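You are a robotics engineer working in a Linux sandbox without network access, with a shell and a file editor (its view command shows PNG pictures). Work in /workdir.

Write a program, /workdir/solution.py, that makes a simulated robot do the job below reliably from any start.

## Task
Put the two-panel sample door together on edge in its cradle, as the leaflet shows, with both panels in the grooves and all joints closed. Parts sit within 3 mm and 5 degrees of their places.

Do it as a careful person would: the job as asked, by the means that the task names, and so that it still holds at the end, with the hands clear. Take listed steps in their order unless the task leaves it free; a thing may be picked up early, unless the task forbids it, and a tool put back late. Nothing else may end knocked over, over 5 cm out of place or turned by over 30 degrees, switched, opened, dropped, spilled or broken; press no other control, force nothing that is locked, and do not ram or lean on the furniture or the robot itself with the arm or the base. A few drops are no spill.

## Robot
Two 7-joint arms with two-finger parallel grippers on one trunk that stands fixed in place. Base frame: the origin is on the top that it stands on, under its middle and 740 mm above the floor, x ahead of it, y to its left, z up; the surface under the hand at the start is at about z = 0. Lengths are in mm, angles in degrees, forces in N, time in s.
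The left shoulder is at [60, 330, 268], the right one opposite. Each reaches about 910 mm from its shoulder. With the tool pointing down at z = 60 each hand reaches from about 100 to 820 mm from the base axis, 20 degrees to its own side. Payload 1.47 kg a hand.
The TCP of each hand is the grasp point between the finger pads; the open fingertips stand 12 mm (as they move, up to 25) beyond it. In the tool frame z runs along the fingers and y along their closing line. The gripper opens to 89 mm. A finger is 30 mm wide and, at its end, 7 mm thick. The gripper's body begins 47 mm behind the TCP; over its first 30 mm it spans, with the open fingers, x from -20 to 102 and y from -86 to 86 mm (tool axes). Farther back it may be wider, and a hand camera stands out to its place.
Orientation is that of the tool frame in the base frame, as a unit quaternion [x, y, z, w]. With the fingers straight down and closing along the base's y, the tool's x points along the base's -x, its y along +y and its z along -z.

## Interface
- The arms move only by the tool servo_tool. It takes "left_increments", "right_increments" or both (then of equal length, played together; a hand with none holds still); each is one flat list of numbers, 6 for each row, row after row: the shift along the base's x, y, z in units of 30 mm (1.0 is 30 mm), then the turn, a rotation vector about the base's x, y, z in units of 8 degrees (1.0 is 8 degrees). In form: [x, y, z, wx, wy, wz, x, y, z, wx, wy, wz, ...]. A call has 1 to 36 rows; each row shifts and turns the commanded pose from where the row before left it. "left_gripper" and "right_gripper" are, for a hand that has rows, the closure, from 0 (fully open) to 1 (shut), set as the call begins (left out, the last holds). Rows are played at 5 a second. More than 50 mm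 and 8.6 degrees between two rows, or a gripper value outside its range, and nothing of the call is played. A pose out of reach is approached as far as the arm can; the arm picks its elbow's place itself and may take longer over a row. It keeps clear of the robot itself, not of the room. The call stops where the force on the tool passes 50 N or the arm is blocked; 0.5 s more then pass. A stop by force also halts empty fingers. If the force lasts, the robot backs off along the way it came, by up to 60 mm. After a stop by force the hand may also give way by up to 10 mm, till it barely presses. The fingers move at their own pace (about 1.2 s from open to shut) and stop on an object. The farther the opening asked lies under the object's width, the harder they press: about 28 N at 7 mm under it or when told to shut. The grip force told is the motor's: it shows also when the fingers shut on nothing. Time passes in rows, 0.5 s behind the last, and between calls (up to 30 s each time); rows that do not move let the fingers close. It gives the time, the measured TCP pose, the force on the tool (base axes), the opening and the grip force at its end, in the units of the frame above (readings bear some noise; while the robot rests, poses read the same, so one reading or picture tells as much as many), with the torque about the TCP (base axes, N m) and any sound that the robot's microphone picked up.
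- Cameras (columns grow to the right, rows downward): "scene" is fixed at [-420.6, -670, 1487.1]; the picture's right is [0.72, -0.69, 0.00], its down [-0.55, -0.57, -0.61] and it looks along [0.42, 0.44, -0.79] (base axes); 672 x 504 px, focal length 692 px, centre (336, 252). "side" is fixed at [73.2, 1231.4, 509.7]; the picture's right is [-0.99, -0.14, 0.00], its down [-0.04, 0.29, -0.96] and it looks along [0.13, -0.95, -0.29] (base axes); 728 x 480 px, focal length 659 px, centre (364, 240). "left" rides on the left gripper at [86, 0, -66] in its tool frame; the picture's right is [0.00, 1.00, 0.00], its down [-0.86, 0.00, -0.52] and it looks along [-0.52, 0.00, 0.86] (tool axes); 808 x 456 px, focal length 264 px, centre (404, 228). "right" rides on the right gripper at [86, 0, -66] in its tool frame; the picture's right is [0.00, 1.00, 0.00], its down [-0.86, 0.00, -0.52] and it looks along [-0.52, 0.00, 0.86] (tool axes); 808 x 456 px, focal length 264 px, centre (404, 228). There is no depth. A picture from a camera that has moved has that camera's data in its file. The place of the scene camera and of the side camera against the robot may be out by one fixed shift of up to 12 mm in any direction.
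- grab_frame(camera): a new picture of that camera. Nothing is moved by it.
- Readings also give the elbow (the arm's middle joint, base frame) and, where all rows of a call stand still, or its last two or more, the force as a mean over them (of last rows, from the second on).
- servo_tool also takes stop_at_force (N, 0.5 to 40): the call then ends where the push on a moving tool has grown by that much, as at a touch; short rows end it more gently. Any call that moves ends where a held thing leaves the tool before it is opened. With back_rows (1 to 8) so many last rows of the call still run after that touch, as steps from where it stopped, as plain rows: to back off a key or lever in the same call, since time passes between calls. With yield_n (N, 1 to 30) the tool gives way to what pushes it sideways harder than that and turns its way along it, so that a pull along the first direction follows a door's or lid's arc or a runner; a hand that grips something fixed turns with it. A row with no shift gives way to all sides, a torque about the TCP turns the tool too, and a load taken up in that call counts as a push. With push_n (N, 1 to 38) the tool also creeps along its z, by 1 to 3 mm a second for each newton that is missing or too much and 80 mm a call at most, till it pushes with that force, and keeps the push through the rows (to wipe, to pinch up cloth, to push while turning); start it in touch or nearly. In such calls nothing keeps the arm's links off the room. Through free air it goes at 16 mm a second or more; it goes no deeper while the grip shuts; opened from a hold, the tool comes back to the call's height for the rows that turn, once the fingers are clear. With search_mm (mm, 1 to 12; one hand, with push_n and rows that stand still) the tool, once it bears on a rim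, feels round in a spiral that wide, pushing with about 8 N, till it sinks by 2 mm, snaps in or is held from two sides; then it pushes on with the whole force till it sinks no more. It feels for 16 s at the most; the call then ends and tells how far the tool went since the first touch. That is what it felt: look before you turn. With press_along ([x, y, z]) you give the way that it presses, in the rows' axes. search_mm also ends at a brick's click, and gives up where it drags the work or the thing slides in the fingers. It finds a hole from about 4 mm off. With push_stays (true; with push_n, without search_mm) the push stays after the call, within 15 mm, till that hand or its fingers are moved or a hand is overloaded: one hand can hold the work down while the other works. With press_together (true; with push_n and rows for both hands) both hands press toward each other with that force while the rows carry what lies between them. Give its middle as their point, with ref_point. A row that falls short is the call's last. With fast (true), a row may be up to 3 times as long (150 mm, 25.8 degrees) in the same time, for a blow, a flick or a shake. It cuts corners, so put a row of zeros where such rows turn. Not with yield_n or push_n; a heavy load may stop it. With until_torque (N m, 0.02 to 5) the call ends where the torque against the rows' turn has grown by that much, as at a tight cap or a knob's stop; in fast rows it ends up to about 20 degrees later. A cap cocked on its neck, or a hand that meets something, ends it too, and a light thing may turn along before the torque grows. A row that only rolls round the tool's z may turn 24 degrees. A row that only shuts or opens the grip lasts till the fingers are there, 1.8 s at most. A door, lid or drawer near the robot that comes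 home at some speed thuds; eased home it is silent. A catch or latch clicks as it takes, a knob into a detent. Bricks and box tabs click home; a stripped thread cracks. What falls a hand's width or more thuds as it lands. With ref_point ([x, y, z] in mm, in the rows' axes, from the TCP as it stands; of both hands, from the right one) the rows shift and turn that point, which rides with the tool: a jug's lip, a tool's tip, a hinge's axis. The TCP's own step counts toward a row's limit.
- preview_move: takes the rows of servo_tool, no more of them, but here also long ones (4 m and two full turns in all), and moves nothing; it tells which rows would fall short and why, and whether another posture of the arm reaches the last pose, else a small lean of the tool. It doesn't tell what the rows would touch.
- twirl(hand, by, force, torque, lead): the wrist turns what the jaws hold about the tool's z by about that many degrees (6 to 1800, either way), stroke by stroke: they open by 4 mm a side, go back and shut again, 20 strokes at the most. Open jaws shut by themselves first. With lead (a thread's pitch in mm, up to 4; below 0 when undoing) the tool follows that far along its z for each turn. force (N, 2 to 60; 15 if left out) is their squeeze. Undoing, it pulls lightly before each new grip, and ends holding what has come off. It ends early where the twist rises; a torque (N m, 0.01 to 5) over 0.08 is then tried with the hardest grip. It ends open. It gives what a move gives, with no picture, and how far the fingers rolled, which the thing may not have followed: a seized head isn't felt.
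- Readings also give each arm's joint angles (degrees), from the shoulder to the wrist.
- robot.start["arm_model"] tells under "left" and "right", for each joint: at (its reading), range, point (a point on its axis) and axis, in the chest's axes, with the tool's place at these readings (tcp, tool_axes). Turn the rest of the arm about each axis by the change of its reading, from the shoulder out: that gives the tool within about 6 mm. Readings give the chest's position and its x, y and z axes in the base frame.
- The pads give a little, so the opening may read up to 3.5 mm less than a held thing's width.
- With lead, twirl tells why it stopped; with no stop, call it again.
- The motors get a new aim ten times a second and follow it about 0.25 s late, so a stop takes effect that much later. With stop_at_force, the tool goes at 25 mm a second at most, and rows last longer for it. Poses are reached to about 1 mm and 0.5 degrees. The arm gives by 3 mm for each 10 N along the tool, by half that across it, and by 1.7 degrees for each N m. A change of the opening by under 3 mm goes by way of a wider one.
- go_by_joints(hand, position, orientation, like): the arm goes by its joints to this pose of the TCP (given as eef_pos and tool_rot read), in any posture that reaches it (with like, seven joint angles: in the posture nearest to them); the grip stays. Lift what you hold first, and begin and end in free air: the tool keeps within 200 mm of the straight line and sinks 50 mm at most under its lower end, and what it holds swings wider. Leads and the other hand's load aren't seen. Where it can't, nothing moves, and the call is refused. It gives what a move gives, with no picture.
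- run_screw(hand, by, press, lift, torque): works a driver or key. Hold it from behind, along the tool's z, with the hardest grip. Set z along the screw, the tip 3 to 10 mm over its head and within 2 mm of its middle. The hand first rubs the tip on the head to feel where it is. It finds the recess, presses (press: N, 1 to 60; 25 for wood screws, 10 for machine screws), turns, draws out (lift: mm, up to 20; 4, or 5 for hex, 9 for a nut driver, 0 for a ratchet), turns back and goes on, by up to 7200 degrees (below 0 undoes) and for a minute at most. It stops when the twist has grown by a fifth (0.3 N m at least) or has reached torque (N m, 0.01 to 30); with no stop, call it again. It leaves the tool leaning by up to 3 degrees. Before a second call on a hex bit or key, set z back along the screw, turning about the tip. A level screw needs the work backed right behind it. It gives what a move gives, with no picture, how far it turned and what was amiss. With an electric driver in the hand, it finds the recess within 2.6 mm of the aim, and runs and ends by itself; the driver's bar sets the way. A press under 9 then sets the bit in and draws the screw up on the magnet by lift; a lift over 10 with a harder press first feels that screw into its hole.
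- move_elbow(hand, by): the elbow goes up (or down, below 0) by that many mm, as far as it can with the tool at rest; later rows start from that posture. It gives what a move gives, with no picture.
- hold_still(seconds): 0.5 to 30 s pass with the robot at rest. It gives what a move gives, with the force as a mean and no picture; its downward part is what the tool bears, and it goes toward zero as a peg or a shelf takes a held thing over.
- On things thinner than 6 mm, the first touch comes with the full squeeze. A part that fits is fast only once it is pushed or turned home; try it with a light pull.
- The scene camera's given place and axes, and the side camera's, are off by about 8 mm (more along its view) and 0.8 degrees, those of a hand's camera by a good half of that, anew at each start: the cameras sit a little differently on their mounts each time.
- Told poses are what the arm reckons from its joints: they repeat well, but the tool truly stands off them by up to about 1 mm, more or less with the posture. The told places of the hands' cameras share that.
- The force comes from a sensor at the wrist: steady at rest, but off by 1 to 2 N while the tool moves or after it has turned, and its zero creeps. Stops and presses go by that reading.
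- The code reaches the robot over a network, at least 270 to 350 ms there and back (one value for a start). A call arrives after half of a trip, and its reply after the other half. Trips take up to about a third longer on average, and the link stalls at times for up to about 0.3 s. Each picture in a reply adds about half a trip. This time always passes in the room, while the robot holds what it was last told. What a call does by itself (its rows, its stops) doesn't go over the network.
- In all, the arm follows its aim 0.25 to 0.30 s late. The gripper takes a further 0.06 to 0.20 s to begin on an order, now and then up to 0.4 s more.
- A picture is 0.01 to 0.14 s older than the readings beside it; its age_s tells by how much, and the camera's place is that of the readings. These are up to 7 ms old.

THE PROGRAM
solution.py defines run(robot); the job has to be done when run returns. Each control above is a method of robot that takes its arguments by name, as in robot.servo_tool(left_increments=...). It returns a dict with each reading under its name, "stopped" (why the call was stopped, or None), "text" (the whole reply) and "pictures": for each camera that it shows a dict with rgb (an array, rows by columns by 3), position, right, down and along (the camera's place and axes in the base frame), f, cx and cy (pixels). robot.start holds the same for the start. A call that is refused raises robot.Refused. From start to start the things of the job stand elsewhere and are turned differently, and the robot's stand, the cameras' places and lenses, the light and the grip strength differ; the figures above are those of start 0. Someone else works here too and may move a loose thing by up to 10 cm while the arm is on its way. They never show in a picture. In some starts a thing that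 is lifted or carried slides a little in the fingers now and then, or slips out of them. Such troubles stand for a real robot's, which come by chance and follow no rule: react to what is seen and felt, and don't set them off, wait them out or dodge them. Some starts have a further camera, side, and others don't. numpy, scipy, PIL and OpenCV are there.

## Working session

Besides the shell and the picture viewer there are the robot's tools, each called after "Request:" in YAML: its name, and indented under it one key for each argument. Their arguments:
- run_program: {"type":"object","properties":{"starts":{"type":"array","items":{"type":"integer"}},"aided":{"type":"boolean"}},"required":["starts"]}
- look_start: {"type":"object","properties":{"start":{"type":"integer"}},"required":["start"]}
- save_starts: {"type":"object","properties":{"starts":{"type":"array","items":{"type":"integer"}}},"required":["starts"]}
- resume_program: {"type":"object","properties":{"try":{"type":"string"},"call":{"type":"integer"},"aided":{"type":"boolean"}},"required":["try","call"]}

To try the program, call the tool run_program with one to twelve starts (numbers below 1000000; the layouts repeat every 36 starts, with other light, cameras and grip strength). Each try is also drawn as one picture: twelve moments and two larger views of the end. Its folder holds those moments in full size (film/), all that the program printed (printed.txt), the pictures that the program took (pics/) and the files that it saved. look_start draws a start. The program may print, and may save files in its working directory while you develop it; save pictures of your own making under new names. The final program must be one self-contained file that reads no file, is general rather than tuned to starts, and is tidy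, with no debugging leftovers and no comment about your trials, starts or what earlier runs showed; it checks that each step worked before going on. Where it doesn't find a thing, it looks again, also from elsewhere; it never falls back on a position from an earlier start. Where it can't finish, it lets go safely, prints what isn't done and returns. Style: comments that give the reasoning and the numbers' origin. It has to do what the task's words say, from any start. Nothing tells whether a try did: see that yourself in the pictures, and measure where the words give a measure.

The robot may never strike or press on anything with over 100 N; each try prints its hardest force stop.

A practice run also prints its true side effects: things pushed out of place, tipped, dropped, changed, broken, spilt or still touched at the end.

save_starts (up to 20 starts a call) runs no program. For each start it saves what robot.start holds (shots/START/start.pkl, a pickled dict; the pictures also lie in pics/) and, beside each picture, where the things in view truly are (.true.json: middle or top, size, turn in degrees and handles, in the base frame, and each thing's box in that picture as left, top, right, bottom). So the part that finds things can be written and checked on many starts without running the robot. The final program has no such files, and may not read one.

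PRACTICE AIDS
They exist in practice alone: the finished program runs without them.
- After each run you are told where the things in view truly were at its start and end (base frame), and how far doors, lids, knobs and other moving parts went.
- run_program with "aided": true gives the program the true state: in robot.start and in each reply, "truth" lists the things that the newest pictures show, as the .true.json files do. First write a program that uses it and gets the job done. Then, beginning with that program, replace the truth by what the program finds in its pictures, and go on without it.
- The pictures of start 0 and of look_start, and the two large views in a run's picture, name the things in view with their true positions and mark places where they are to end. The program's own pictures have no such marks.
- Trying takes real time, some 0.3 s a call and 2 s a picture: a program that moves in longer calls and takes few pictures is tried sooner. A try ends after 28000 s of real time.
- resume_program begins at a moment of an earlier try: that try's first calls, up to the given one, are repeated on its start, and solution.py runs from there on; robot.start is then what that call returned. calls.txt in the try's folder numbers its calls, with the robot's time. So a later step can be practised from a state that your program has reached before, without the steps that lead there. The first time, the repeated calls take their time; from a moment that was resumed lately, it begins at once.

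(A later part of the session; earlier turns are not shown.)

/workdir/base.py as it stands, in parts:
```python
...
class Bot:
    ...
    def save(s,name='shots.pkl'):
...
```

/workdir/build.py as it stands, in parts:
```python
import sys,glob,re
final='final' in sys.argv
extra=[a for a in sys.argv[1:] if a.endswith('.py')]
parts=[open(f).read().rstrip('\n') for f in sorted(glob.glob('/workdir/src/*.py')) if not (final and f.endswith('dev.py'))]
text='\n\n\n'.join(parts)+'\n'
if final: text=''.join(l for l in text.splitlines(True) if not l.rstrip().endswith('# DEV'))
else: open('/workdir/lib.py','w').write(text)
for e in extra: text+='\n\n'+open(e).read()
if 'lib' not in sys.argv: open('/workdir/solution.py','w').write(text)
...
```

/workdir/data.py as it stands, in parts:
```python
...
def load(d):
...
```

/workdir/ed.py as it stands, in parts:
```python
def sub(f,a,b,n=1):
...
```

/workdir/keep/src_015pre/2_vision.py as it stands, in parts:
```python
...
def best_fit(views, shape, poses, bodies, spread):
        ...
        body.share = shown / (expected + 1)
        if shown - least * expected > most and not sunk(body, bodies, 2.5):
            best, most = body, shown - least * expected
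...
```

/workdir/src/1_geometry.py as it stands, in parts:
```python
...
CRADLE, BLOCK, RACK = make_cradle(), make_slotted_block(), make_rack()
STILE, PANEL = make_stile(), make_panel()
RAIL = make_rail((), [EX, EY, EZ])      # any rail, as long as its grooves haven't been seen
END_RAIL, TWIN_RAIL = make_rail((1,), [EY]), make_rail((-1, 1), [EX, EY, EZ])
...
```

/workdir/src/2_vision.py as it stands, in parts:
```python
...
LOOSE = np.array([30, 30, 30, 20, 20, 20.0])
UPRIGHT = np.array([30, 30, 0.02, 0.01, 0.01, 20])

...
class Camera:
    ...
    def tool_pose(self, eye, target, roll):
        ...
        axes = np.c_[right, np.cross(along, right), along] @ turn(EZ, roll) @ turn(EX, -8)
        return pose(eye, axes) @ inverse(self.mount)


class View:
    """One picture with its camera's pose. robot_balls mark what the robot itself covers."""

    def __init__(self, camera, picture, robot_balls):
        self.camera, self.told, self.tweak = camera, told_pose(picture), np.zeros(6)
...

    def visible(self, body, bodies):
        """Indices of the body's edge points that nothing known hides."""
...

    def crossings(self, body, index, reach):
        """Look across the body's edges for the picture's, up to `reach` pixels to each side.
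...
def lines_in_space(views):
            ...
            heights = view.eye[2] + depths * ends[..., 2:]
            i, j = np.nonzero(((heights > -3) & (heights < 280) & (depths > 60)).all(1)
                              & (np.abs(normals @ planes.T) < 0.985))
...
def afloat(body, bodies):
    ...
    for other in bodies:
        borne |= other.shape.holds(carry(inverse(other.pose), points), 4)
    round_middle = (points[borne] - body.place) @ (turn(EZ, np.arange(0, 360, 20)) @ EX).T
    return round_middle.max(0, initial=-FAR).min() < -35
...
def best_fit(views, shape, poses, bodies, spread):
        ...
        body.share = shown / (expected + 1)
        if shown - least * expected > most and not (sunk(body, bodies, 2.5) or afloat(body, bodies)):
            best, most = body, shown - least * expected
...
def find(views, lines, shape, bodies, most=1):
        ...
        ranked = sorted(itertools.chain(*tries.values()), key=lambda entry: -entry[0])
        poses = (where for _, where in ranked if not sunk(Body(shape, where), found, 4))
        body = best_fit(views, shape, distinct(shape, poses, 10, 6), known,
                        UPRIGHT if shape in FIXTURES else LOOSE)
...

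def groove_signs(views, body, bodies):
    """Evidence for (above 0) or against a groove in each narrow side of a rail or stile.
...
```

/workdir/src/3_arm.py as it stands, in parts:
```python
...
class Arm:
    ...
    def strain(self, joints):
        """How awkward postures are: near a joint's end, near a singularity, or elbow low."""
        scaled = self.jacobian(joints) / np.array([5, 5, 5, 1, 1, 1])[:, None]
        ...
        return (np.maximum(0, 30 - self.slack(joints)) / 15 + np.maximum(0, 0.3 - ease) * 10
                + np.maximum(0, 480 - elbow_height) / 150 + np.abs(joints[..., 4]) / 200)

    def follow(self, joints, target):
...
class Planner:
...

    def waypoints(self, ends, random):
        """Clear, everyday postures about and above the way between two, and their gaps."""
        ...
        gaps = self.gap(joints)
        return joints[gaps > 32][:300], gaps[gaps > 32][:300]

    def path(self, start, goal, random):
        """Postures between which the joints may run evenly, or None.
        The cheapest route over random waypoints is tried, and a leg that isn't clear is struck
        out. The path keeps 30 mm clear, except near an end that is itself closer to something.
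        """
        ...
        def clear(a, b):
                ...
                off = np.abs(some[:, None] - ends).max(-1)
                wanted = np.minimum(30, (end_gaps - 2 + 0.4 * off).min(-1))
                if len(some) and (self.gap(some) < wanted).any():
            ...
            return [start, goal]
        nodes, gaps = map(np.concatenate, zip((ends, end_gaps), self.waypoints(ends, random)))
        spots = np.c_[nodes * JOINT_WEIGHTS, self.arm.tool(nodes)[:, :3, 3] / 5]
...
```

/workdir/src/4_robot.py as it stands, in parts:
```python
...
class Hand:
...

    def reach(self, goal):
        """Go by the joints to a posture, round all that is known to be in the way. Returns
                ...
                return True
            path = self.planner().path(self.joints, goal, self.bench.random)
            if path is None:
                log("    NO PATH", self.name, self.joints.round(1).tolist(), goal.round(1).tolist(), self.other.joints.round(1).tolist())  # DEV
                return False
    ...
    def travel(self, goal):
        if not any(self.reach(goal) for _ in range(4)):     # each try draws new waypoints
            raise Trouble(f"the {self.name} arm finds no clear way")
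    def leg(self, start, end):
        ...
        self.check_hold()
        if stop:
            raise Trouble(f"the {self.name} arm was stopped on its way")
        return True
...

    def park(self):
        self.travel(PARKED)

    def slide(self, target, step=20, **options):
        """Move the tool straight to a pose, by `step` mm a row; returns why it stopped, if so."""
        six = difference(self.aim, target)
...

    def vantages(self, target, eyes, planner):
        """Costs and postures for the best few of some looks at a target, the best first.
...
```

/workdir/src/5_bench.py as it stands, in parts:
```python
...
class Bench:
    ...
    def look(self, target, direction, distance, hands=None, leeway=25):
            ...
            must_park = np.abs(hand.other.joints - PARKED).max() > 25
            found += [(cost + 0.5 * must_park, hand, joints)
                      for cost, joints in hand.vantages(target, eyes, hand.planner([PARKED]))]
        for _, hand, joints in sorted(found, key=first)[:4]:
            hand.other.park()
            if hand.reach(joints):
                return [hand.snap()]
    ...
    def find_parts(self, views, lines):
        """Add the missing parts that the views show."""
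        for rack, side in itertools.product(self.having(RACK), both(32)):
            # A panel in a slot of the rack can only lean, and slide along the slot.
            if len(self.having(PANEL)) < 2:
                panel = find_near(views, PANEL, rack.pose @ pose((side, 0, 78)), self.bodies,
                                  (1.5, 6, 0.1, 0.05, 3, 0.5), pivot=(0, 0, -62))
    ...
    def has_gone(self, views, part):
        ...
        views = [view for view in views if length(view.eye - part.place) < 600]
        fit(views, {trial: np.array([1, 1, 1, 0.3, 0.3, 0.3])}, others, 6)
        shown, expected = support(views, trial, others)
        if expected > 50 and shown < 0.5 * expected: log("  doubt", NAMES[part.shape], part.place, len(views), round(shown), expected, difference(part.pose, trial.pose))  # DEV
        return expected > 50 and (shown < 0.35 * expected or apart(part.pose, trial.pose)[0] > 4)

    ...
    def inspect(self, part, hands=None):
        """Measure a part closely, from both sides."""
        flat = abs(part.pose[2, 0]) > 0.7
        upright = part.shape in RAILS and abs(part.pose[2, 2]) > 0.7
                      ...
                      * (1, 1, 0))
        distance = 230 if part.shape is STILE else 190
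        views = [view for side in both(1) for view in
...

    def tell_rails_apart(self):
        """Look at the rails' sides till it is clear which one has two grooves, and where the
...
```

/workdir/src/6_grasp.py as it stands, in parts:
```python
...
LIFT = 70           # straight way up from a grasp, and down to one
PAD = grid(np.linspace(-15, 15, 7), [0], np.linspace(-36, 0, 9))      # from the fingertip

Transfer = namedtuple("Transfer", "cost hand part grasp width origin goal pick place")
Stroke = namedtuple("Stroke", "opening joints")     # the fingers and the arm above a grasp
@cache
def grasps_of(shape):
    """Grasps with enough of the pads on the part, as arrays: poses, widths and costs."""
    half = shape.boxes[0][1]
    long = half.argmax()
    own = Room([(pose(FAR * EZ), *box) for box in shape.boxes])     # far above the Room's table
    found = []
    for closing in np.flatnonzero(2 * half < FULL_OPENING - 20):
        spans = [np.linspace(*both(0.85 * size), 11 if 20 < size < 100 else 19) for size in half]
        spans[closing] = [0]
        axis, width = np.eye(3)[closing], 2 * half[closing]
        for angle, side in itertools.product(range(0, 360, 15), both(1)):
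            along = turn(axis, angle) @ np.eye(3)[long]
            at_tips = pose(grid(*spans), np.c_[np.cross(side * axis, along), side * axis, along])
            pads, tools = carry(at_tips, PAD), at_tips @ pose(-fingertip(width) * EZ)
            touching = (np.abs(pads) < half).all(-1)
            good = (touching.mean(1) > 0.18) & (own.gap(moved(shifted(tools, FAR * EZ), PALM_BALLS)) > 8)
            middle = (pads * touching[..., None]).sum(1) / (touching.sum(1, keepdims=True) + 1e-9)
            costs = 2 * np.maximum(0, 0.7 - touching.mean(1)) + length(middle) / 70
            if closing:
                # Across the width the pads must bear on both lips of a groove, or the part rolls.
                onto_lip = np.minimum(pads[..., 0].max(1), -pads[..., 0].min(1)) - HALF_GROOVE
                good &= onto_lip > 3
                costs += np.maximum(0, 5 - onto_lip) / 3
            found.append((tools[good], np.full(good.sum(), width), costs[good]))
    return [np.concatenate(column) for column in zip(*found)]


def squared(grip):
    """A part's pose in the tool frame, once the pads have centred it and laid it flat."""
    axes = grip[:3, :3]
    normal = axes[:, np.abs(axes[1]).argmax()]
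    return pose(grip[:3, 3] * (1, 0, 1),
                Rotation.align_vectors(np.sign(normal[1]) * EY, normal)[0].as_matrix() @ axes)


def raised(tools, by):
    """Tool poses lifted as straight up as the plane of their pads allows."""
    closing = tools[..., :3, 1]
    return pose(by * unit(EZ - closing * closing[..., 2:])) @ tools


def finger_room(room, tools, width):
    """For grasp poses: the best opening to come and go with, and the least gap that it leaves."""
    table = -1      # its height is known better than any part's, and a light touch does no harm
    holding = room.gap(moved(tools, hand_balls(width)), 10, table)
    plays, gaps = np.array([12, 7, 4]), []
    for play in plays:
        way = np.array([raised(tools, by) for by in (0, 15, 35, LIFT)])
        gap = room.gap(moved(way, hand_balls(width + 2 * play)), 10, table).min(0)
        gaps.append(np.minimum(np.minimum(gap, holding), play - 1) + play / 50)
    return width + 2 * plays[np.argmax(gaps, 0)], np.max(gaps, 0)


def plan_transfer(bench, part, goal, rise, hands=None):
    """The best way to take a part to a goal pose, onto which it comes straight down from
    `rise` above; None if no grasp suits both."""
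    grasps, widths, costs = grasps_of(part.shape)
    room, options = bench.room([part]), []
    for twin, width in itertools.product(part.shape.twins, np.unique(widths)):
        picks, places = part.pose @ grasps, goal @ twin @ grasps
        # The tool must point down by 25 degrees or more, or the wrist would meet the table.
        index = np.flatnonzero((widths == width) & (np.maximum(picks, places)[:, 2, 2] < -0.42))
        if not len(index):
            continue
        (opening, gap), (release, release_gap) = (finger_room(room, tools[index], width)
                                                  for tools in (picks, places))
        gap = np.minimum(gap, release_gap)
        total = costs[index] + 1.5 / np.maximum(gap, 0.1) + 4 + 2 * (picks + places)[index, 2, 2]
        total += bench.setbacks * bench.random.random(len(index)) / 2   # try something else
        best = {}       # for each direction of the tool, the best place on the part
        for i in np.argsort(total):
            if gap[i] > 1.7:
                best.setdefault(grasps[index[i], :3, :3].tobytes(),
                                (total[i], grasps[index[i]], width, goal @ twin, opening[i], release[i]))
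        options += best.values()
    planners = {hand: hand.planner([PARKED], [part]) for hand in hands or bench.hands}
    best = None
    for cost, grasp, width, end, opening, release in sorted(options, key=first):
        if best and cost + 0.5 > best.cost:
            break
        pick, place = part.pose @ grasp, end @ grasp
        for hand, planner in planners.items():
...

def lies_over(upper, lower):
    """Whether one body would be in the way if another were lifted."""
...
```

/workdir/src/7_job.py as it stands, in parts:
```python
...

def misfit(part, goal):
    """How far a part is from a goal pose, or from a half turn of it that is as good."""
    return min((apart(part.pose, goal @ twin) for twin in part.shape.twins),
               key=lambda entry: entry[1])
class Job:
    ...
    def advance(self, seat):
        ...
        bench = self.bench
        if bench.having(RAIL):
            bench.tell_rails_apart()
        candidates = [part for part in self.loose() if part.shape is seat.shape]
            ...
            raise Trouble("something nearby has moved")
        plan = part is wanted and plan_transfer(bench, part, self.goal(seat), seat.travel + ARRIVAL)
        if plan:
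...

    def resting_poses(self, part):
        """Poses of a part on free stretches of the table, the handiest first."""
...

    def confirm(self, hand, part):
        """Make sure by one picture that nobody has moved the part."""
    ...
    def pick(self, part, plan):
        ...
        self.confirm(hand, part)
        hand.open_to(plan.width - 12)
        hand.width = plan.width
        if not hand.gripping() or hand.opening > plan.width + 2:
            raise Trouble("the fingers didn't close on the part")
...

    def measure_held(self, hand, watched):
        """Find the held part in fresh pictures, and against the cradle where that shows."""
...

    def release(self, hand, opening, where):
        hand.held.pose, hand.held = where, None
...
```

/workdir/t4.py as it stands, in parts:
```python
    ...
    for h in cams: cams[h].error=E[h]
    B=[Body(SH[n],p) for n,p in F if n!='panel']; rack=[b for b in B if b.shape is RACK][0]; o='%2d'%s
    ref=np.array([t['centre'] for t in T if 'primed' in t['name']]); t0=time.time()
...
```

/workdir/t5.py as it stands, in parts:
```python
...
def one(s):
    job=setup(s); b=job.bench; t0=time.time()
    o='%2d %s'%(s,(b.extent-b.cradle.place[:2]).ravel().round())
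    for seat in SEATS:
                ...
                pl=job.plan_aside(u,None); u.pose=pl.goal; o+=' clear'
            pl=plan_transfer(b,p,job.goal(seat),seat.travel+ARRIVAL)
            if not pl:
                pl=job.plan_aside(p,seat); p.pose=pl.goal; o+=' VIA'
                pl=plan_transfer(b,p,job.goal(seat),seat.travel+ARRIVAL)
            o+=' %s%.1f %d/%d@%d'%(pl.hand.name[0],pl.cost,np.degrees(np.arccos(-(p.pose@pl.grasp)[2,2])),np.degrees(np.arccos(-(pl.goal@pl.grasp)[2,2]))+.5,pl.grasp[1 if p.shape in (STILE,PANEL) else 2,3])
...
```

View /workdir/v/a.png

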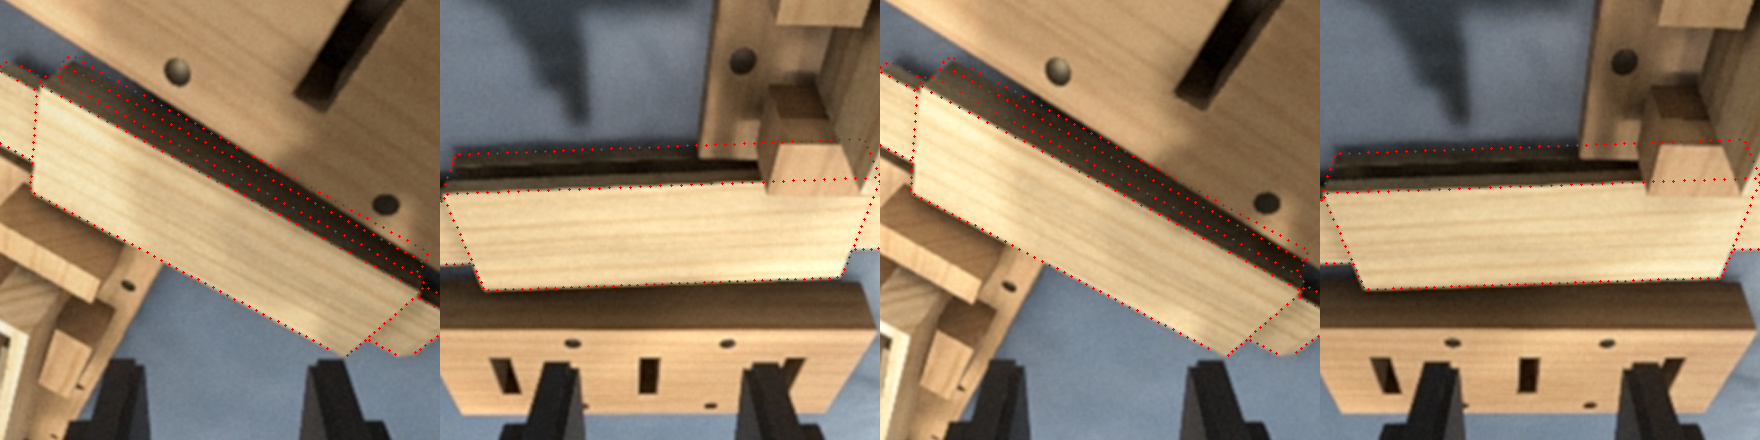

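```bash
cd /workdir; cat > e.py <<'E'
from ed import *
# ---- vision
sub('2_vision.py','''        if shown - least * expected > most and not (sunk(body, bodies, 2.5) or afloat(body, bodies)):''','''        if shown - least * expected > most and not sunk(body, bodies, 2.5):''')
sub('2_vision.py','''        poses = (where for _, where in ranked if not sunk(Body(shape, where), found, 4))''',
'''        poses = (where for _, where in ranked if not sunk(Body(shape, where), found, 4)
                 and (shape in FIXTURES or not afloat(Body(shape, where), known)))''')
sub('2_vision.py','points), 4)\n    round_middle','points), 6)\n    round_middle')
sub('2_vision.py','(heights < 280)','(heights < 350)')
span('2_vision.py','def groove_signs',None,'''def groove_signs(views, rail, bodies):
    """Evidence for (above 0) or against a groove in each narrow side of a rail.

    Across a plain side the brightness runs evenly, to 0.1 of itself; a groove breaks it by 0.4
    to 1.4.
    """
    signs = np.zeros(2)
    for view, (i, side) in itertools.product(views, enumerate(both(HALF_WIDE + 0.3))):
        points = carry(rail.pose, grid(np.linspace(-6, 6, 9), [side], np.linspace(-55, 55, 23)))
        lanes = view.unhidden(points, bodies).reshape(9, -1).all(0)
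        pixels = view.project(points).reshape(9, -1, 2)
        (u, v), (du, dv) = unit(pixels[4, 12] - pixels[4, 10]), pixels[-1, 11] - pixels[0, 11]
        breadth = abs(u * dv - v * du)      # under 4 pixels, blur mixes the side with the rest
        if lanes.sum() > 7 and breadth > 4:
            profile = np.median(cv2.remap(view.rgb[..., 0], pixels[:, lanes].astype(np.float32),
                                          None, cv2.INTER_LINEAR), 1)
            uneven = np.ptp(profile - np.linspace(*profile[[0, -1]], 9)) / (profile.mean() + 1)
            GROOVE_LOG.append((i, breadth, uneven, profile, lanes.mean()))  # DEV
            signs[i] += lanes.mean() * min(1, breadth / 4 - 1) * np.log(uneven.clip(0.1, 1) / 0.26)
    return signs
''')
span('2_vision.py','    def visible(self','    def crossings','''    def unhidden(self, points, bodies):
        """Which of some points are in view and hidden by none of the bodies."""
        shows = self.sight(points)[1]
        for body in bodies:
            local = carry(inverse(body.pose), np.r_[self.eye[None], points[shows]])
            shows[shows] = ~body.shape.hides(local[0], local[1:])
        return shows

    def visible(self, body, bodies):
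        """Indices of the body's edge points that nothing known hides."""
        points = carry(body.pose, body.shape.points + 0.2 * body.shape.outward)
        return np.flatnonzero(self.unhidden(points, dict.fromkeys([body, *bodies])))

''')
# ---- arm
sub('3_arm.py','''        """How awkward postures are: near a joint's end, near a singularity, or elbow low."""''','''        """How awkward postures are: near a joint's end or a singularity, with the elbow low,
        the forearm twisted or the arm turned backward."""''')
sub('3_arm.py',''' + np.abs(joints[..., 4]) / 200)''',''' + np.abs(joints[..., 4]) / 200
                + np.maximum(0, np.abs(joints[..., 0] + joints[..., 2]) - 105) / 25)''')
sub('3_arm.py','def waypoints(self, ends, random):','def waypoints(self, ends, margin, random):')
sub('3_arm.py','return joints[gaps > 32][:300], gaps[gaps > 32][:300]','return joints[gaps > margin + 2][:300], gaps[gaps > margin + 2][:300]')
sub('3_arm.py','def path(self, start, goal, random):','def path(self, start, goal, margin, random):')
sub('3_arm.py','The path keeps 30 mm clear, except','The path keeps the margin, except')
sub('3_arm.py','np.minimum(30, (end_gaps - 2 + 0.4 * off).min(-1))','np.minimum(margin, (end_gaps - 2 + off * margin / 75).min(-1))')
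sub('3_arm.py','''        nodes, gaps = map(np.concatenate, zip((ends, end_gaps), self.waypoints(ends, random)))''','''        nodes, gaps = self.waypoints(ends, margin, random)
        nodes, gaps = np.r_[ends, nodes], np.r_[end_gaps, gaps]''')
# ---- robot
sub('4_robot.py','def reach(self, goal):','def reach(self, goal, margin=30):')
sub('4_robot.py','path(self.joints, goal, self.bench.random)','path(self.joints, goal, margin, self.bench.random)')
sub('4_robot.py','"    NO PATH", self.name,','"    NO PATH", margin, self.name,')
sub('4_robot.py','''        if not any(self.reach(goal) for _ in range(4)):     # each try draws new waypoints''','''        if not any(self.reach(goal, margin) for margin in (30, 22, 15, 12)):''')
sub('4_robot.py','''        if stop:
            raise Trouble(f"the {self.name} arm was stopped on its way")''','''        if stop and "left the tool" not in stop:
            # Something unknown stands ahead: fence it off, so as not to run into it again.
            ahead = self.tool[:3, 3] + 90 * unit(tips[-1] - self.tool[:3, 3])
            self.bench.fences.append((pose(ahead), np.array([-50, -50, -FAR]), np.full(3, 50)))
            self.bench.unsure.append(ahead)
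            raise Trouble(f"the {self.name} arm was stopped on its way")''')
sub('4_robot.py','''    def park(self):
        self.travel(PARKED)''','''    def park(self):
        if not self.reach(PARKED):
            if not self.other.held:     # that arm may be what bars the way
                self.other.reach(PARKED)
            self.travel(PARKED)''')
span('4_robot.py','    def vantages',None,'''    def vantages(self, points, eyes, planner):
        """Costs and postures for the best few of some looks at a set of points, the best first.

        eyes: pairs of a cost and a place for the camera.
        """
        target, best = points.mean(0), []
        for wish, eye in sorted(eyes, key=first):
            if len(best) == 8:
                break
            sight = np.c_[np.linspace(target + 45 * unit(eye - target), eye, 40), np.zeros(40)]
            if min(planner.room.gap(sight), ball_gap(sight, planner.robot_balls),
                   ball_gap(sight, self.arm.column)) < 2:
                continue
            found = []
            for roll in range(0, 360, 30):
                tool = self.camera.tool_pose(eye, target, roll)
                if planner.room.gap(moved(tool, planner.tool_balls)) > 28:
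                    missed = 1 - self.camera.takes_in(tool, points).mean()
                    found += [(wish + cost + 4 * missed, joints) for cost, joints
                              in planner.ranked_postures(tool, self.joints, margin=22)[:1]]
            best += sorted(found, key=first)[:1]
        return sorted(best, key=first)
''')
sub('2_vision.py','''        return pose(eye, axes) @ inverse(self.mount)
''','''        return pose(eye, axes) @ inverse(self.mount)

    def takes_in(self, tool, points):
        """Which points lie well inside the picture, and above the fingertips in it."""
        x, y, z = carry(inverse(tool @ self.mount), points).T
        return (np.abs(x) < 1.35 * z) & (y > -0.75 * z) & ((y < 0.1 * z) | (np.abs(x) > 0.6 * z + y))
''')
sub('5_bench.py','''            found += [(cost + 0.5 * must_park, hand, joints)
                      for cost, joints in hand.vantages(target, eyes, hand.planner([PARKED]))]
        for _, hand, joints in sorted(found, key=first)[:4]:''','''            found += [(cost + 0.5 * must_park, hand, joints) for cost, joints
                      in hand.vantages(target[None], eyes, hand.planner([PARKED]))]
        for _, hand, joints in sorted(found, key=first)[:6]:''')
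sub('5_bench.py','if hand.reach(joints):','if hand.reach(joints) or hand.reach(joints, 18):')
# ---- bench
sub('5_bench.py','shown < 0.35 * expected','shown < 0.33 * expected')
span('5_bench.py','        flat = abs(part.pose[2, 0]) > 0.7','        distance = 230','''        # The looks go across its length; at a panel's faces, and at a standing rail's edges.
        along = part.pose[:3, part.shape.high.argmax()]
        across = np.cross(along, EZ)
        if abs(along[2]) > 0.7:
            across = part.pose[:3, 1 if part.shape in RAILS else 0]
        across = unit(across * (1, 1, 0))
''')
span('5_bench.py','    def tell_rails_apart',None,'''    def read_grooves(self):
        """The rail that most likely has two grooves, and by how much evidence that reading, with
        the likelier side for each of the others, beats the next best."""
        rails = self.having(*RAILS)
        gains = np.array([rail.grooves.min() for rail in rails] + [0.0] * (3 - len(rails)))
        twin = (rails + [None] * 3)[gains.argmax()]
        return twin, min([np.ptp(np.sort(gains)[-2:])]
                         + [np.ptp(rail.grooves) for rail in rails if rail is not twin])

    def tell_rails_apart(self):
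        """Look at the sides of new rails till their grooves are clear, and name all by them."""
        for _ in range(7):
            if not self.having(RAIL) or self.read_grooves()[1] > 1.2:
                break
            rail = min(self.having(RAIL), key=lambda rail: (rail.looks, np.abs(rail.grooves).min()))
            rail.grooves += groove_signs(self.inspect(rail), rail, self.bodies)
            rail.looks += 1
        twin = self.read_grooves()[0]
        for rail in self.having(*RAILS):
            rail.shape = TWIN_RAIL if rail is twin else END_RAIL
            if rail is not twin and rail.grooves[0] > rail.grooves[1]:
                rail.pose, rail.grooves = rail.pose @ pose(axes=turn(EZ, 180)), rail.grooves[::-1]
        log("grooves", *[(r.place.round(), r.grooves) for r in self.having(*RAILS)])  # DEV
''')
# ---- grasp
span('6_grasp.py','@cache\ndef grasps_of','def raised','''@cache
def grasps_of(shape):
    """Grasps with enough of the pads on the part, as arrays: poses, widths and costs.

    Besides those on opposite faces there are skew ones on opposite edges, for a part that
    leans on something. These are only good for laying it down elsewhere.
    """
    size = shape.boxes[0][1]
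    thin, wide, long = np.eye(3)[np.argsort(size)]
    own = Room([(pose(), *box) for box in shape.boxes])
    found = []
    for axis in [thin] + [turn(long, skew) @ wide for skew in range(-45, 46, 15)]:
        width, across, on_faces = 2 * np.abs(axis) @ size, np.cross(axis, long), axis.max() > 0.99
        if width > FULL_OPENING - 20:
            continue
        spots = [np.linspace(*both(0.85 * half), 11 if 30 < half < 100 else 19)
                 for half in (long @ size, np.abs(across) @ size)]
        spots = grid(*spots, [0]) @ np.array([long, across, axis])
        for angle, side in itertools.product(range(0, 360, 15), both(1)):
            along = turn(axis, angle) @ long
            at_tips = pose(spots, np.c_[np.cross(side * axis, along), side * axis, along])
            pads, tools = carry(at_tips, PAD), at_tips @ pose(-fingertip(width) * EZ)
            touching = (np.abs(pads) < size).all(-1)
            middle = (pads * touching[..., None]).sum(1) / (touching.sum(1, keepdims=True) + 1e-9)
            costs = 2 * np.maximum(0, 0.7 - touching.mean(1)) + length(middle) / 70
            good = touching.mean(1) > 0.18
            if axis is not thin:
                # The pads must bear on both lips of a groove, or on both edges, or the part rolls.
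                needed = HALF_GROOVE if on_faces else abs(np.sign(axis) * size @ across)
                spare = np.minimum((pads @ across).max(1), -(pads @ across).min(1)) - needed
                good &= (spare > 3) & (on_faces | (length(middle) < 45))
                costs += np.maximum(0, 5 - spare) / 3 + 2 * (not on_faces)
            if good.any():
                good[good] = own.gap(moved(tools[good], PALM_BALLS), table=-FAR) > 8
                found.append((tools[good], np.full(good.sum(), width), costs[good]))
    return [np.concatenate(column) for column in zip(*found)]


def is_square(grasps):
    """Whether grasps close on faces, and not on edges."""
    return np.abs(grasps[..., :3, 1]).max(-1) > 0.99


def squared(grip):
    """A part's pose in the tool frame, once the pads have centred it and laid it flat."""
    axes = grip[:3, :3]
    normal = axes[:, np.abs(axes[1]).argmax()]
    if is_square(inverse(grip)):
        axes = Rotation.align_vectors(np.sign(normal[1]) * EY, normal)[0].as_matrix() @ axes
    return pose(grip[:3, 3] * (1, 0, 1), axes)


''')
span('6_grasp.py','def finger_room','def lies_over','''def finger_room(room, tools, width):
    """For grasp poses: the best opening to come and go with, and the least gap that it leaves."""
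    table = -1      # its height is known better than any part's, and a light touch does no harm
    plays = np.array([12, 7, 4])
    gaps = np.minimum(room.gap(moved(tools, hand_balls(width)), 10, table), plays[:, None] - 1)
    free = gaps[0] > 0
    for play, gap in zip(plays, gaps if free.any() else []):
        way = np.array([raised(tools[free], by) for by in (0, 15, 35, LIFT)])
        on_way = room.gap(moved(way, hand_balls(width + 2 * play)), 10, table).min(0)
        gap[free] = np.minimum(gap[free], on_way) + play / 50
    return width + 2 * plays[gaps.argmax(0)], gaps.max(0)


def usable_grasps(bench, part):
    """The grasps for which a part lies free enough, as arrays: poses, widths, costs, openings
    and gaps."""
    grasps, widths, costs = grasps_of(part.shape)
    tools, room = part.pose @ grasps, bench.room([part])
    openings, gaps = np.zeros((2, len(grasps)))
    for width in np.unique(widths):
        index = np.flatnonzero((widths == width) & (tools[:, 2, 2] < LEAST_DIP))
        if len(index):
            openings[index], gaps[index] = finger_room(room, tools[index], width)
    return [column[gaps > LEAST_GAP] for column in (grasps, widths, costs, openings, gaps)]


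def plan_transfer(bench, part, usable, goal, rise):
    """The best way to take a part by one of the usable grasps to a goal pose, onto which it
    comes straight down from `rise` above; None if no grasp suits both."""
    grasps, widths, costs, openings, gaps = usable
    room, options = bench.room([part]), []
    for twin, width in itertools.product(part.shape.twins, np.unique(widths)):
        picks, places = part.pose @ grasps, goal @ twin @ grasps
        index = np.flatnonzero((widths == width) & (places[:, 2, 2] < LEAST_DIP))
        if not len(index):
            continue
        release, gap = finger_room(room, places[index], width)
        gap = np.minimum(gap, gaps[index])
        total = costs[index] + 1.5 / np.maximum(gap, 0.1) + 4 + 2 * (picks + places)[index, 2, 2]
        total += bench.setbacks * bench.random.random(len(index)) / 2   # try something else
        best = {}       # for each direction of the tool, the best place on the part
        for i in np.argsort(total):
            if gap[i] > LEAST_GAP:
                grasp, opening = grasps[index[i]], openings[index[i]]
                best.setdefault(grasp[:3, :3].tobytes(),
                                (total[i], grasp, width, goal @ twin, opening, release[i]))
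        options += best.values()
    planners = {hand: hand.planner([PARKED], [part]) for hand in bench.hands}
    best = None
    for cost, grasp, width, end, opening, release in sorted(options, key=first):
        if best and cost + 0.5 > best.cost:
            break
        pick, place = part.pose @ grasp, end @ grasp
        for hand, planner in planners.items():
            planner.tool_balls = hand_balls(opening)
            take = planner.stroke([raised(pick, LIFT), pick])
            give = take and planner.stroke([shifted(place, rise * EZ), place], take[1])
            if give and (best is None or cost + take[0] + give[0] < best.cost):
                best = Transfer(cost + take[0] + give[0], hand, grasp, width, part.pose, end,
                                Stroke(opening, take[1]), Stroke(release, give[1]))
    return best


''')
sub('6_grasp.py','"cost hand part grasp','"cost hand grasp')
sub('6_grasp.py','PAD = grid(','''LEAST_DIP = -0.42   # the tool points down by 25 degrees or more, or the wrist would meet the table
LEAST_GAP = 1.7     # between the fingers and other things, which are known to about 1
PAD = grid(''')
# ---- job
sub('7_job.py','''        if bench.having(RAIL):
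            bench.tell_rails_apart()''','''        bench.tell_rails_apart()''')
sub('7_job.py','plan = part is wanted and plan_transfer(bench, part, self.goal(seat), seat.travel + ARRIVAL)','plan = part is wanted and self.plan_seating(part, seat)')
span('7_job.py','    def resting_poses','    def confirm','''    def plan_seating(self, part, seat):
        usable = usable_grasps(self.bench, part)
        usable = [column[is_square(usable[0])] for column in usable]
        return plan_transfer(self.bench, part, usable, self.goal(seat), seat.travel + ARRIVAL)

    def resting_poses(self, part, seat):
        """Poses of a part on free stretches of the table, the handiest first."""
        bench, shape = self.bench, part.shape
        if shape is PANEL:      # once it lies flat, no grasp gets it again
            slots = [rack.pose @ slot for rack in bench.having(RACK) for slot in RACK_SLOTS]
            return [slot for slot in slots if not sunk(Body(PANEL, slot), bench.parts(), 1)]
        along = part.pose[:3, shape.high.argmax()]
        level = unit(along * (1, 1, 0) if abs(along[2]) < 0.9 else part.pose[:3, 0] * (1, 1, 0))
        axes = Rotation.align_vectors(level, along)[0].as_matrix() @ part.pose[:3, :3]
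        roll = np.degrees(np.arctan2(np.cross(axes[:, 0], EZ) @ level, axes[2, 0])) % 90
        # On the nearest face, or as it leans now; it then settles when the fingers open.
        rests = [turn(level, by) @ axes for by in (roll, roll - 90) if abs(by) < 65]
        rests += [axes] * (10 < roll < 80)
        if shape is STILE and seat and len(rests) == 1 and axes[2, 2] * seat.pose[2, 2] < 0.5:
            rests = [turn(EX, 90)]      # stood on end, it can be taken again any way round
        rests = np.array([pose(-(shape.corners @ rest[2]).min() * EZ, rest) for rest in rests])
        low, high = bench.extent
        spots = grid(np.arange(150, high[0], 40), np.arange(low[1], high[1], 40), [0])
        poses = pose(spots[:, None], turn(EZ, np.arange(0, 360, 45))).reshape(-1, 1, 4, 4) @ rests
        poses = poses.reshape(-1, 4, 4)
        balls = moved(poses, part_balls(shape))
        robot = np.concatenate([MAST_BALLS[:4]] + [hand.arm.column[:1] for hand in bench.hands])
        gaps = np.min([bench.room([part]).gap(balls, table=-FAR), ball_gap(balls, robot) - 60,
                       (balls[..., :2] - low).min((1, 2)) - 30,
                       (high - balls[..., :2]).min((1, 2)) - 30], 0)
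        reach = np.min([np.abs(length(poses[:, :2, 3] - hand.arm.shoulder[:2]) - 400)
                        for hand in bench.hands], 0)
        costs = (reach / 150 + length(poses[:, :3, 3] - part.place) / 300 - gaps / 20
                 + bench.random.random(len(poses)))
        return poses[gaps > 25][np.argsort(costs[gaps > 25])]

    def plan_aside(self, part, seat):
        """A transfer to a free place, from which the part can go to its seat if one is given."""
        start, usable, found = part.pose, usable_grasps(self.bench, part), []
        for where in self.resting_poses(part, seat)[:40]:
            plan = plan_transfer(self.bench, part, usable, where, LIFT)
            if not plan:
                continue
            cost = plan.cost
            if seat and is_square(plan.grasp):
                part.pose = plan.goal
                onward = self.plan_seating(part, seat)
                part.pose, cost = start, cost + (onward.cost if onward else 20)
            found.append((cost, plan))
            if min(found, key=first)[0] < 5 + len(found) / 2:       # good enough by now
                break
        if not found:
            raise Trouble("a part lies where no grasp gets it")
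        return min(found, key=first)[1]

''')
sub('1_geometry.py','STILE, PANEL = make_stile(), make_panel()\n','RACK_SLOTS = [pose((x, 0, 6 + HALF_PANEL[2])) for x in both(32)]\nSTILE, PANEL = make_stile(), make_panel()\n')
sub('5_bench.py','for rack, side in itertools.product(self.having(RACK), both(32)):','for rack, slot in itertools.product(self.having(RACK), RACK_SLOTS):')
sub('5_bench.py','rack.pose @ pose((side, 0, 78))','rack.pose @ slot')
sub('7_job.py','''        hand.open_to(plan.width - 12)
        hand.width = plan.width
''','''        thickness = 2 * part.shape.high[0]
        hand.open_to(thickness - 12)
        hand.width = plan.width if is_square(plan.grasp) else thickness     # it may roll
''')
span('7_job.py','    def measure_held','    def release','''    def look_at_door(self, hand, watched):
        """Pictures by a hand, and by the other if it watches, lined up on the cradle."""
        views = [hand.snap()] + ([hand.other.snap()] if watched else [])
        fit(views, {}, self.bench.bodies, anchors=[self.bench.cradle])
        return views

    def measure_held(self, hand, watched):
        """Find the held part in fresh pictures, which are returned."""
        part = hand.held
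        part.pose = hand.tool @ hand.grip
        views = self.look_at_door(hand, watched)
        hand.check_hold()
        # The pads leave it three ways to slide: along their faces, and about their normal.
        closing = np.abs(hand.grip[1, :3]) > 0.7
        spread = np.r_[np.where(closing, 0.5, 6), np.where(closing, 6, 0.2)]
        others = [body for body in self.bench.bodies if body is not part]
        seen = find_near(views, part.shape, hand.tool @ squared(hand.grip), others, spread,
                         pivot=inverse(hand.grip)[:3, 3])
        if seen is None:
            raise Trouble("the held part doesn't show where it should")
        shown = fit(views, {seen: spread}, others, 2)[seen] < 2.5       # the rest stays as it was
        change = difference(pose(), inverse(part.pose) @ seen.pose) * shown
        log("  held", len(views), "moved", difference(part.pose, seen.pose), "share", seen.share, "shown", shown * 1, *[v.tweak for v in views])  # DEV
        part.pose = part.pose @ nudge(change)
        hand.grip = inverse(hand.tool) @ part.pose
        return views

    def bring_watcher(self, hand, goal):
        """Send the other hand's camera to see the held part along the pads' normal, which is
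        how a slide shows best. Returns whether it found a place."""
        way = hand.arm.follow(hand.joints, goal @ inverse(hand.grip))
        postures = [hand.joints] + ([] if way is None else list(way[::-3]))
        shape = hand.held.shape
        corners = grid(*zip(shape.low, shape.high))
        points = np.r_[carry(hand.tool @ hand.grip, corners), carry(goal, corners) - 40 * EZ]
        target = points.mean(0)
        ways = [bearing(azimuth, up) for azimuth in range(0, 360, 15) for up in (15, 30, 45)]
        eyes = [(3 - 3 * abs(way @ hand.tool[:3, 1]) + distance / 150, target + distance * way)
                for way in ways for distance in (250, 320, 400, 500)]
        vantages = hand.other.vantages(points, eyes, hand.other.planner(postures))
        log("  watcher", [round(float(v[0]), 1) for v in vantages])  # DEV
        return any(hand.other.reach(joints) for _, joints in vantages[:5])

    def check_grooves(self, views, rail):
        """Weigh what new pictures show of a held rail's sides with what was seen before."""
        rail.grooves = rail.grooves + groove_signs(views, rail, self.bench.bodies)
        is_twin = self.bench.read_grooves()[0] is rail
        if is_twin != (rail.shape is TWIN_RAIL) or not (is_twin or rail.grooves.argmax() == 1):
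            raise Trouble("a rail's grooves aren't where they seemed to be")

    def insert(self, part, plan, seat):
        """Bring a held part over its seat, line it up by sight and lower it home by feel."""
        bench, hand = self.bench, plan.hand
        hand.travel(plan.place.joints)
        watched = self.bring_watcher(hand, plan.goal)
        above = (seat.travel + HOVER) * EZ
        hand.slide(shifted(plan.goal, above) @ inverse(hand.grip), 5, stop_at_force=6)
        closing = unit(hand.tool[:3, 1] * (1, 1, 0))
        for attempt, (sideways, inward) in enumerate(PECKS):
            views = self.measure_held(hand, watched)
            if attempt == 0 and part.shape in RAILS:
                self.check_grooves(views, part)
            aim = shifted(plan.goal, sideways * np.cross(closing, EZ) + inward * closing)
            distance, angle = apart(part.pose, shifted(aim, above))
            home = aim @ inverse(hand.grip)
            hand.slide(shifted(home, above), 4)
            if distance > 10 or angle > 2:      # so large a correction wants another look
                continue
            hand.slide(shifted(home, -4 * EZ), 2.5, stop_at_force=10)
            log("  inserted", attempt, difference(home, hand.tool))  # DEV
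            if hand.tool[2, 3] - home[2, 3] < 1.5:
                break
            hand.slide(shifted(home, above), 8)
        else:
            raise Trouble(f"the {seat.name} doesn't go in")
        self.release(hand, plan.place.opening, plan.goal)
        views = self.look_at_door(hand, watched)
        fit(views, {part: SNUG}, bench.bodies)
        log("  seated", difference(plan.goal, part.pose), np.round(support(views, part, bench.bodies)))  # DEV

''')
sub('7_job.py','''

def misfit''','''# Offsets for one try after another, along the pads and across them. The eased ends of tenons
# and panels find their slots from 2 off.
PECKS = [(0, 0), (0, 0), (2, 0), (-2, 0), (0, 1.5), (0, -1.5), (0, 0), (4, 0), (-4, 0), (0, 0)]


def misfit''')
sub('2_vision.py','UPRIGHT = ','SNUG = np.array([1, 1, 1, 0.3, 0.3, 0.3])\nUPRIGHT = ')
sub('5_bench.py','np.array([1, 1, 1, 0.3, 0.3, 0.3])','SNUG')
sub('/workdir/t5.py','plan_transfer(b,p,job.goal(seat),seat.travel+ARRIVAL)','job.plan_seating(p,seat)',2)
sub('/workdir/t5.py',"o+=' VIA'\n","o+=' VIA%.1f%s'%(pl.cost,'' if is_square(pl.grasp) else 'skew')\n                if not is_square(pl.grasp): p.pose=pose(p.place*(1,1,0)+9.5*EZ,Rotation.align_vectors(EZ*np.sign(p.pose[2,0]),p.pose[:3,0])[0].as_matrix()@p.pose[:3,:3])\n")
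sub('/workdir/t5.py',"o='%2d %s'%(s,(b.extent-b.cradle.place[:2]).ravel().round())","o='%2d'%s")
E
python3 e.py; sed -n 20,27p src/7_job.py; python3 build.py; python3 t5.py 2 14 21 25 22 19 12 0
```

```text
HOVER, ARRIVAL = 12, 45     # heights above first contact for measuring, and for the arm's arrival
# Offsets for one try after another, along the pads and across them. The eased ends of tenons
# and panels find their slots from 2 off.
PECKS = [(0, 0), (0, 0), (2, 0), (-2, 0), (0, 1.5), (0, -1.5), (0, 0), (4, 0), (-4, 0), (0, 0)]


def misfit(part, goal):
    """How far a part is from a goal pose, or from a half turn of it that is as good."""multiprocessing.pool.RemoteTraceback: 
"""
Traceback (most recent call last):
  File "/workdir/t5.py", line 26, in one
    pl=job.plan_aside(u,None); u.pose=pl.goal; o+=' clear'
  File "/workdir/lib.py", line 1836, in plan_aside
    for where in self.resting_poses(part, seat)[:40]:
                 ~~~~~~~~~~~~~~~~~~^^^^^^^^^^^^
  File "/workdir/lib.py", line 1814, in resting_poses
    rests += [axes] * (10 < roll < 80)
             ~~~~~~~^~~~~~~~~~~~~~~~~~
TypeError: can't multiply sequence by non-int of type 'numpy.bool'
"""

The above exception was the direct cause of the following exception:

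Traceback (most recent call last):
  File "/workdir/t5.py", line 38, in <module>
    for r in p.imap(one,[int(a) for a in sys.argv[1:]] or range(36)): print(r,flush=True)
             ~~~~~~^^^^^^^^^^^^^^^^^^^^^^^^^^^^^^^^^^^^^^^^^^^^^^^^^
TypeError: can't multiply sequence by non-int of type 'numpy.bool'
```

```bash
cd /workdir; python3 - <<'E'
from ed import *
sub('7_job.py','rests += [axes] * (10 < roll < 80)','rests += [axes] if 10 < roll < 80 else []')
E
python3 build.py; time python3 t5.py 2 14 21 25 22 19 12 0
```

```text
 2 | r1.1 14/15@-6 | clear l3.9 45/45@-5 | l9.5 59/30@43 | l3.2 44/45@-61 | l1.5 15/15@6 | r1.0 0/0@19 | l0.6 0/0@0 15s
14 | r0.8 0/0@0 | r3.6 30/60@0 | VIA3.0 r6.1 44/45@16 | FAIL[266.  12.  16.] | r1.5 15/15@-6 | r1.2 0/0@19 | r3.3 44/45@-81 22s
21 | l2.4 30/30@3 | l3.2 44/45@-5 | l5.5 44/45@71 | l2.1 29/45@-50 | l1.8 0/0@-9 | l1.2 0/0@-19 | r1.5 15/15@-6 11s
25 | l1.0 15/15@6 | clear l4.9 45/45@-49 | VIA1.6 l2.6 44/45@17 | l6.5 29/60@0 | l1.3 15/15@-16 | l1.5 15/15@6 | l3.0 44/45@-81 17s
22 | r0.3 0/0@0 | l4.0 44/45@-5 | r4.8 47/45@-50 | r4.3 30/60@0 | l2.4 29/30@2 | r1.1 0/0@19 | l1.0 0/0@-16 11s
19 | l3.4 44/45@-1 | l3.6 29/60@0 | l3.9 44/45@5 | l4.3 30/60@-21 | l1.3 15/15@6 | r1.0 0/0@-19 | l0.6 0/0@0 11s
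12 | l1.0 14/15@6 | l4.4 44/45@49 | l4.1 45/45@49 | l5.8 30/60@0 | l1.3 15/15@-16 | l1.5 0/0@19 | l2.2 30/30@-76 11s
 0 | r1.2 14/15@-6 | clear l3.4 44/45@-5 | l3.9 29/60@0 | l1.5 0/0@-58 | l1.3 15/15@6 | r1.0 0/0@-19 | l0.7 0/0@0 11s
real	1m4.559s
user	1m50.094s
sys	0m5.374s
```

```bash
cd /workdir; cat > x.py <<'E'
from t5 import *
job=setup(14); b=job.bench
for p in b.bodies: print(NAMES[p.shape],p.place.round(),p.pose[:3,0].round(2),p.pose[:3,p.shape.high.argmax()].round(2))
p=min(b.parts(),key=lambda p:length(p.place-(266,12,16)))
print(len(usable_grasps(b,p)[0]))
cams,views,_=load(survey_dir(14)); F,E=pickle.load(open('meas/found14.pkl','rb'))
for h in cams: cams[h].error=E[h]
Image.fromarray(np.hstack([crop(views[i],[],p.place,half=80,z=3) for i in (0,1,10)])).save('v/a.png')
E
python3 x.py
```

```text
cradle [ 325. -129.   -0.] [1. 0. 0.] [0. 1. 0.]
leaflet [ 477. -487.    0.] [0.99 0.11 0.  ] [-0. -0.  1.]
block [375. 170.  -0.] [ 1. -0. -0.] [ 1. -0. -0.]
rack [ 355. -449.   -0.] [ 1. -0.  0.] [ 0.  1. -0.]
stile [195.  60.  22.] [-0.99 -0.16  0.  ] [ 0.16 -0.99  0.  ]
stile [ 182. -341.   22.] [-0.98 -0.22  0.01] [-0.22  0.98 -0.  ]
twin [552.  93.   9.] [-0.01  0.    1.  ] [0.19 0.98 0.  ]
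endrail [335. 283.   9.] [-0.   -0.01  1.  ] [ 1.   -0.07 -0.  ]
endrail [266.  12.  16.] [-0.31  0.03  0.95] [-0.09 -1.    0.  ]
panel [ 321. -450.   78.] [1. 0. 0.] [0. 0. 1.]
panel [ 390. -450.   78.] [1. 0. 0.] [0. 0. 1.]
0
```

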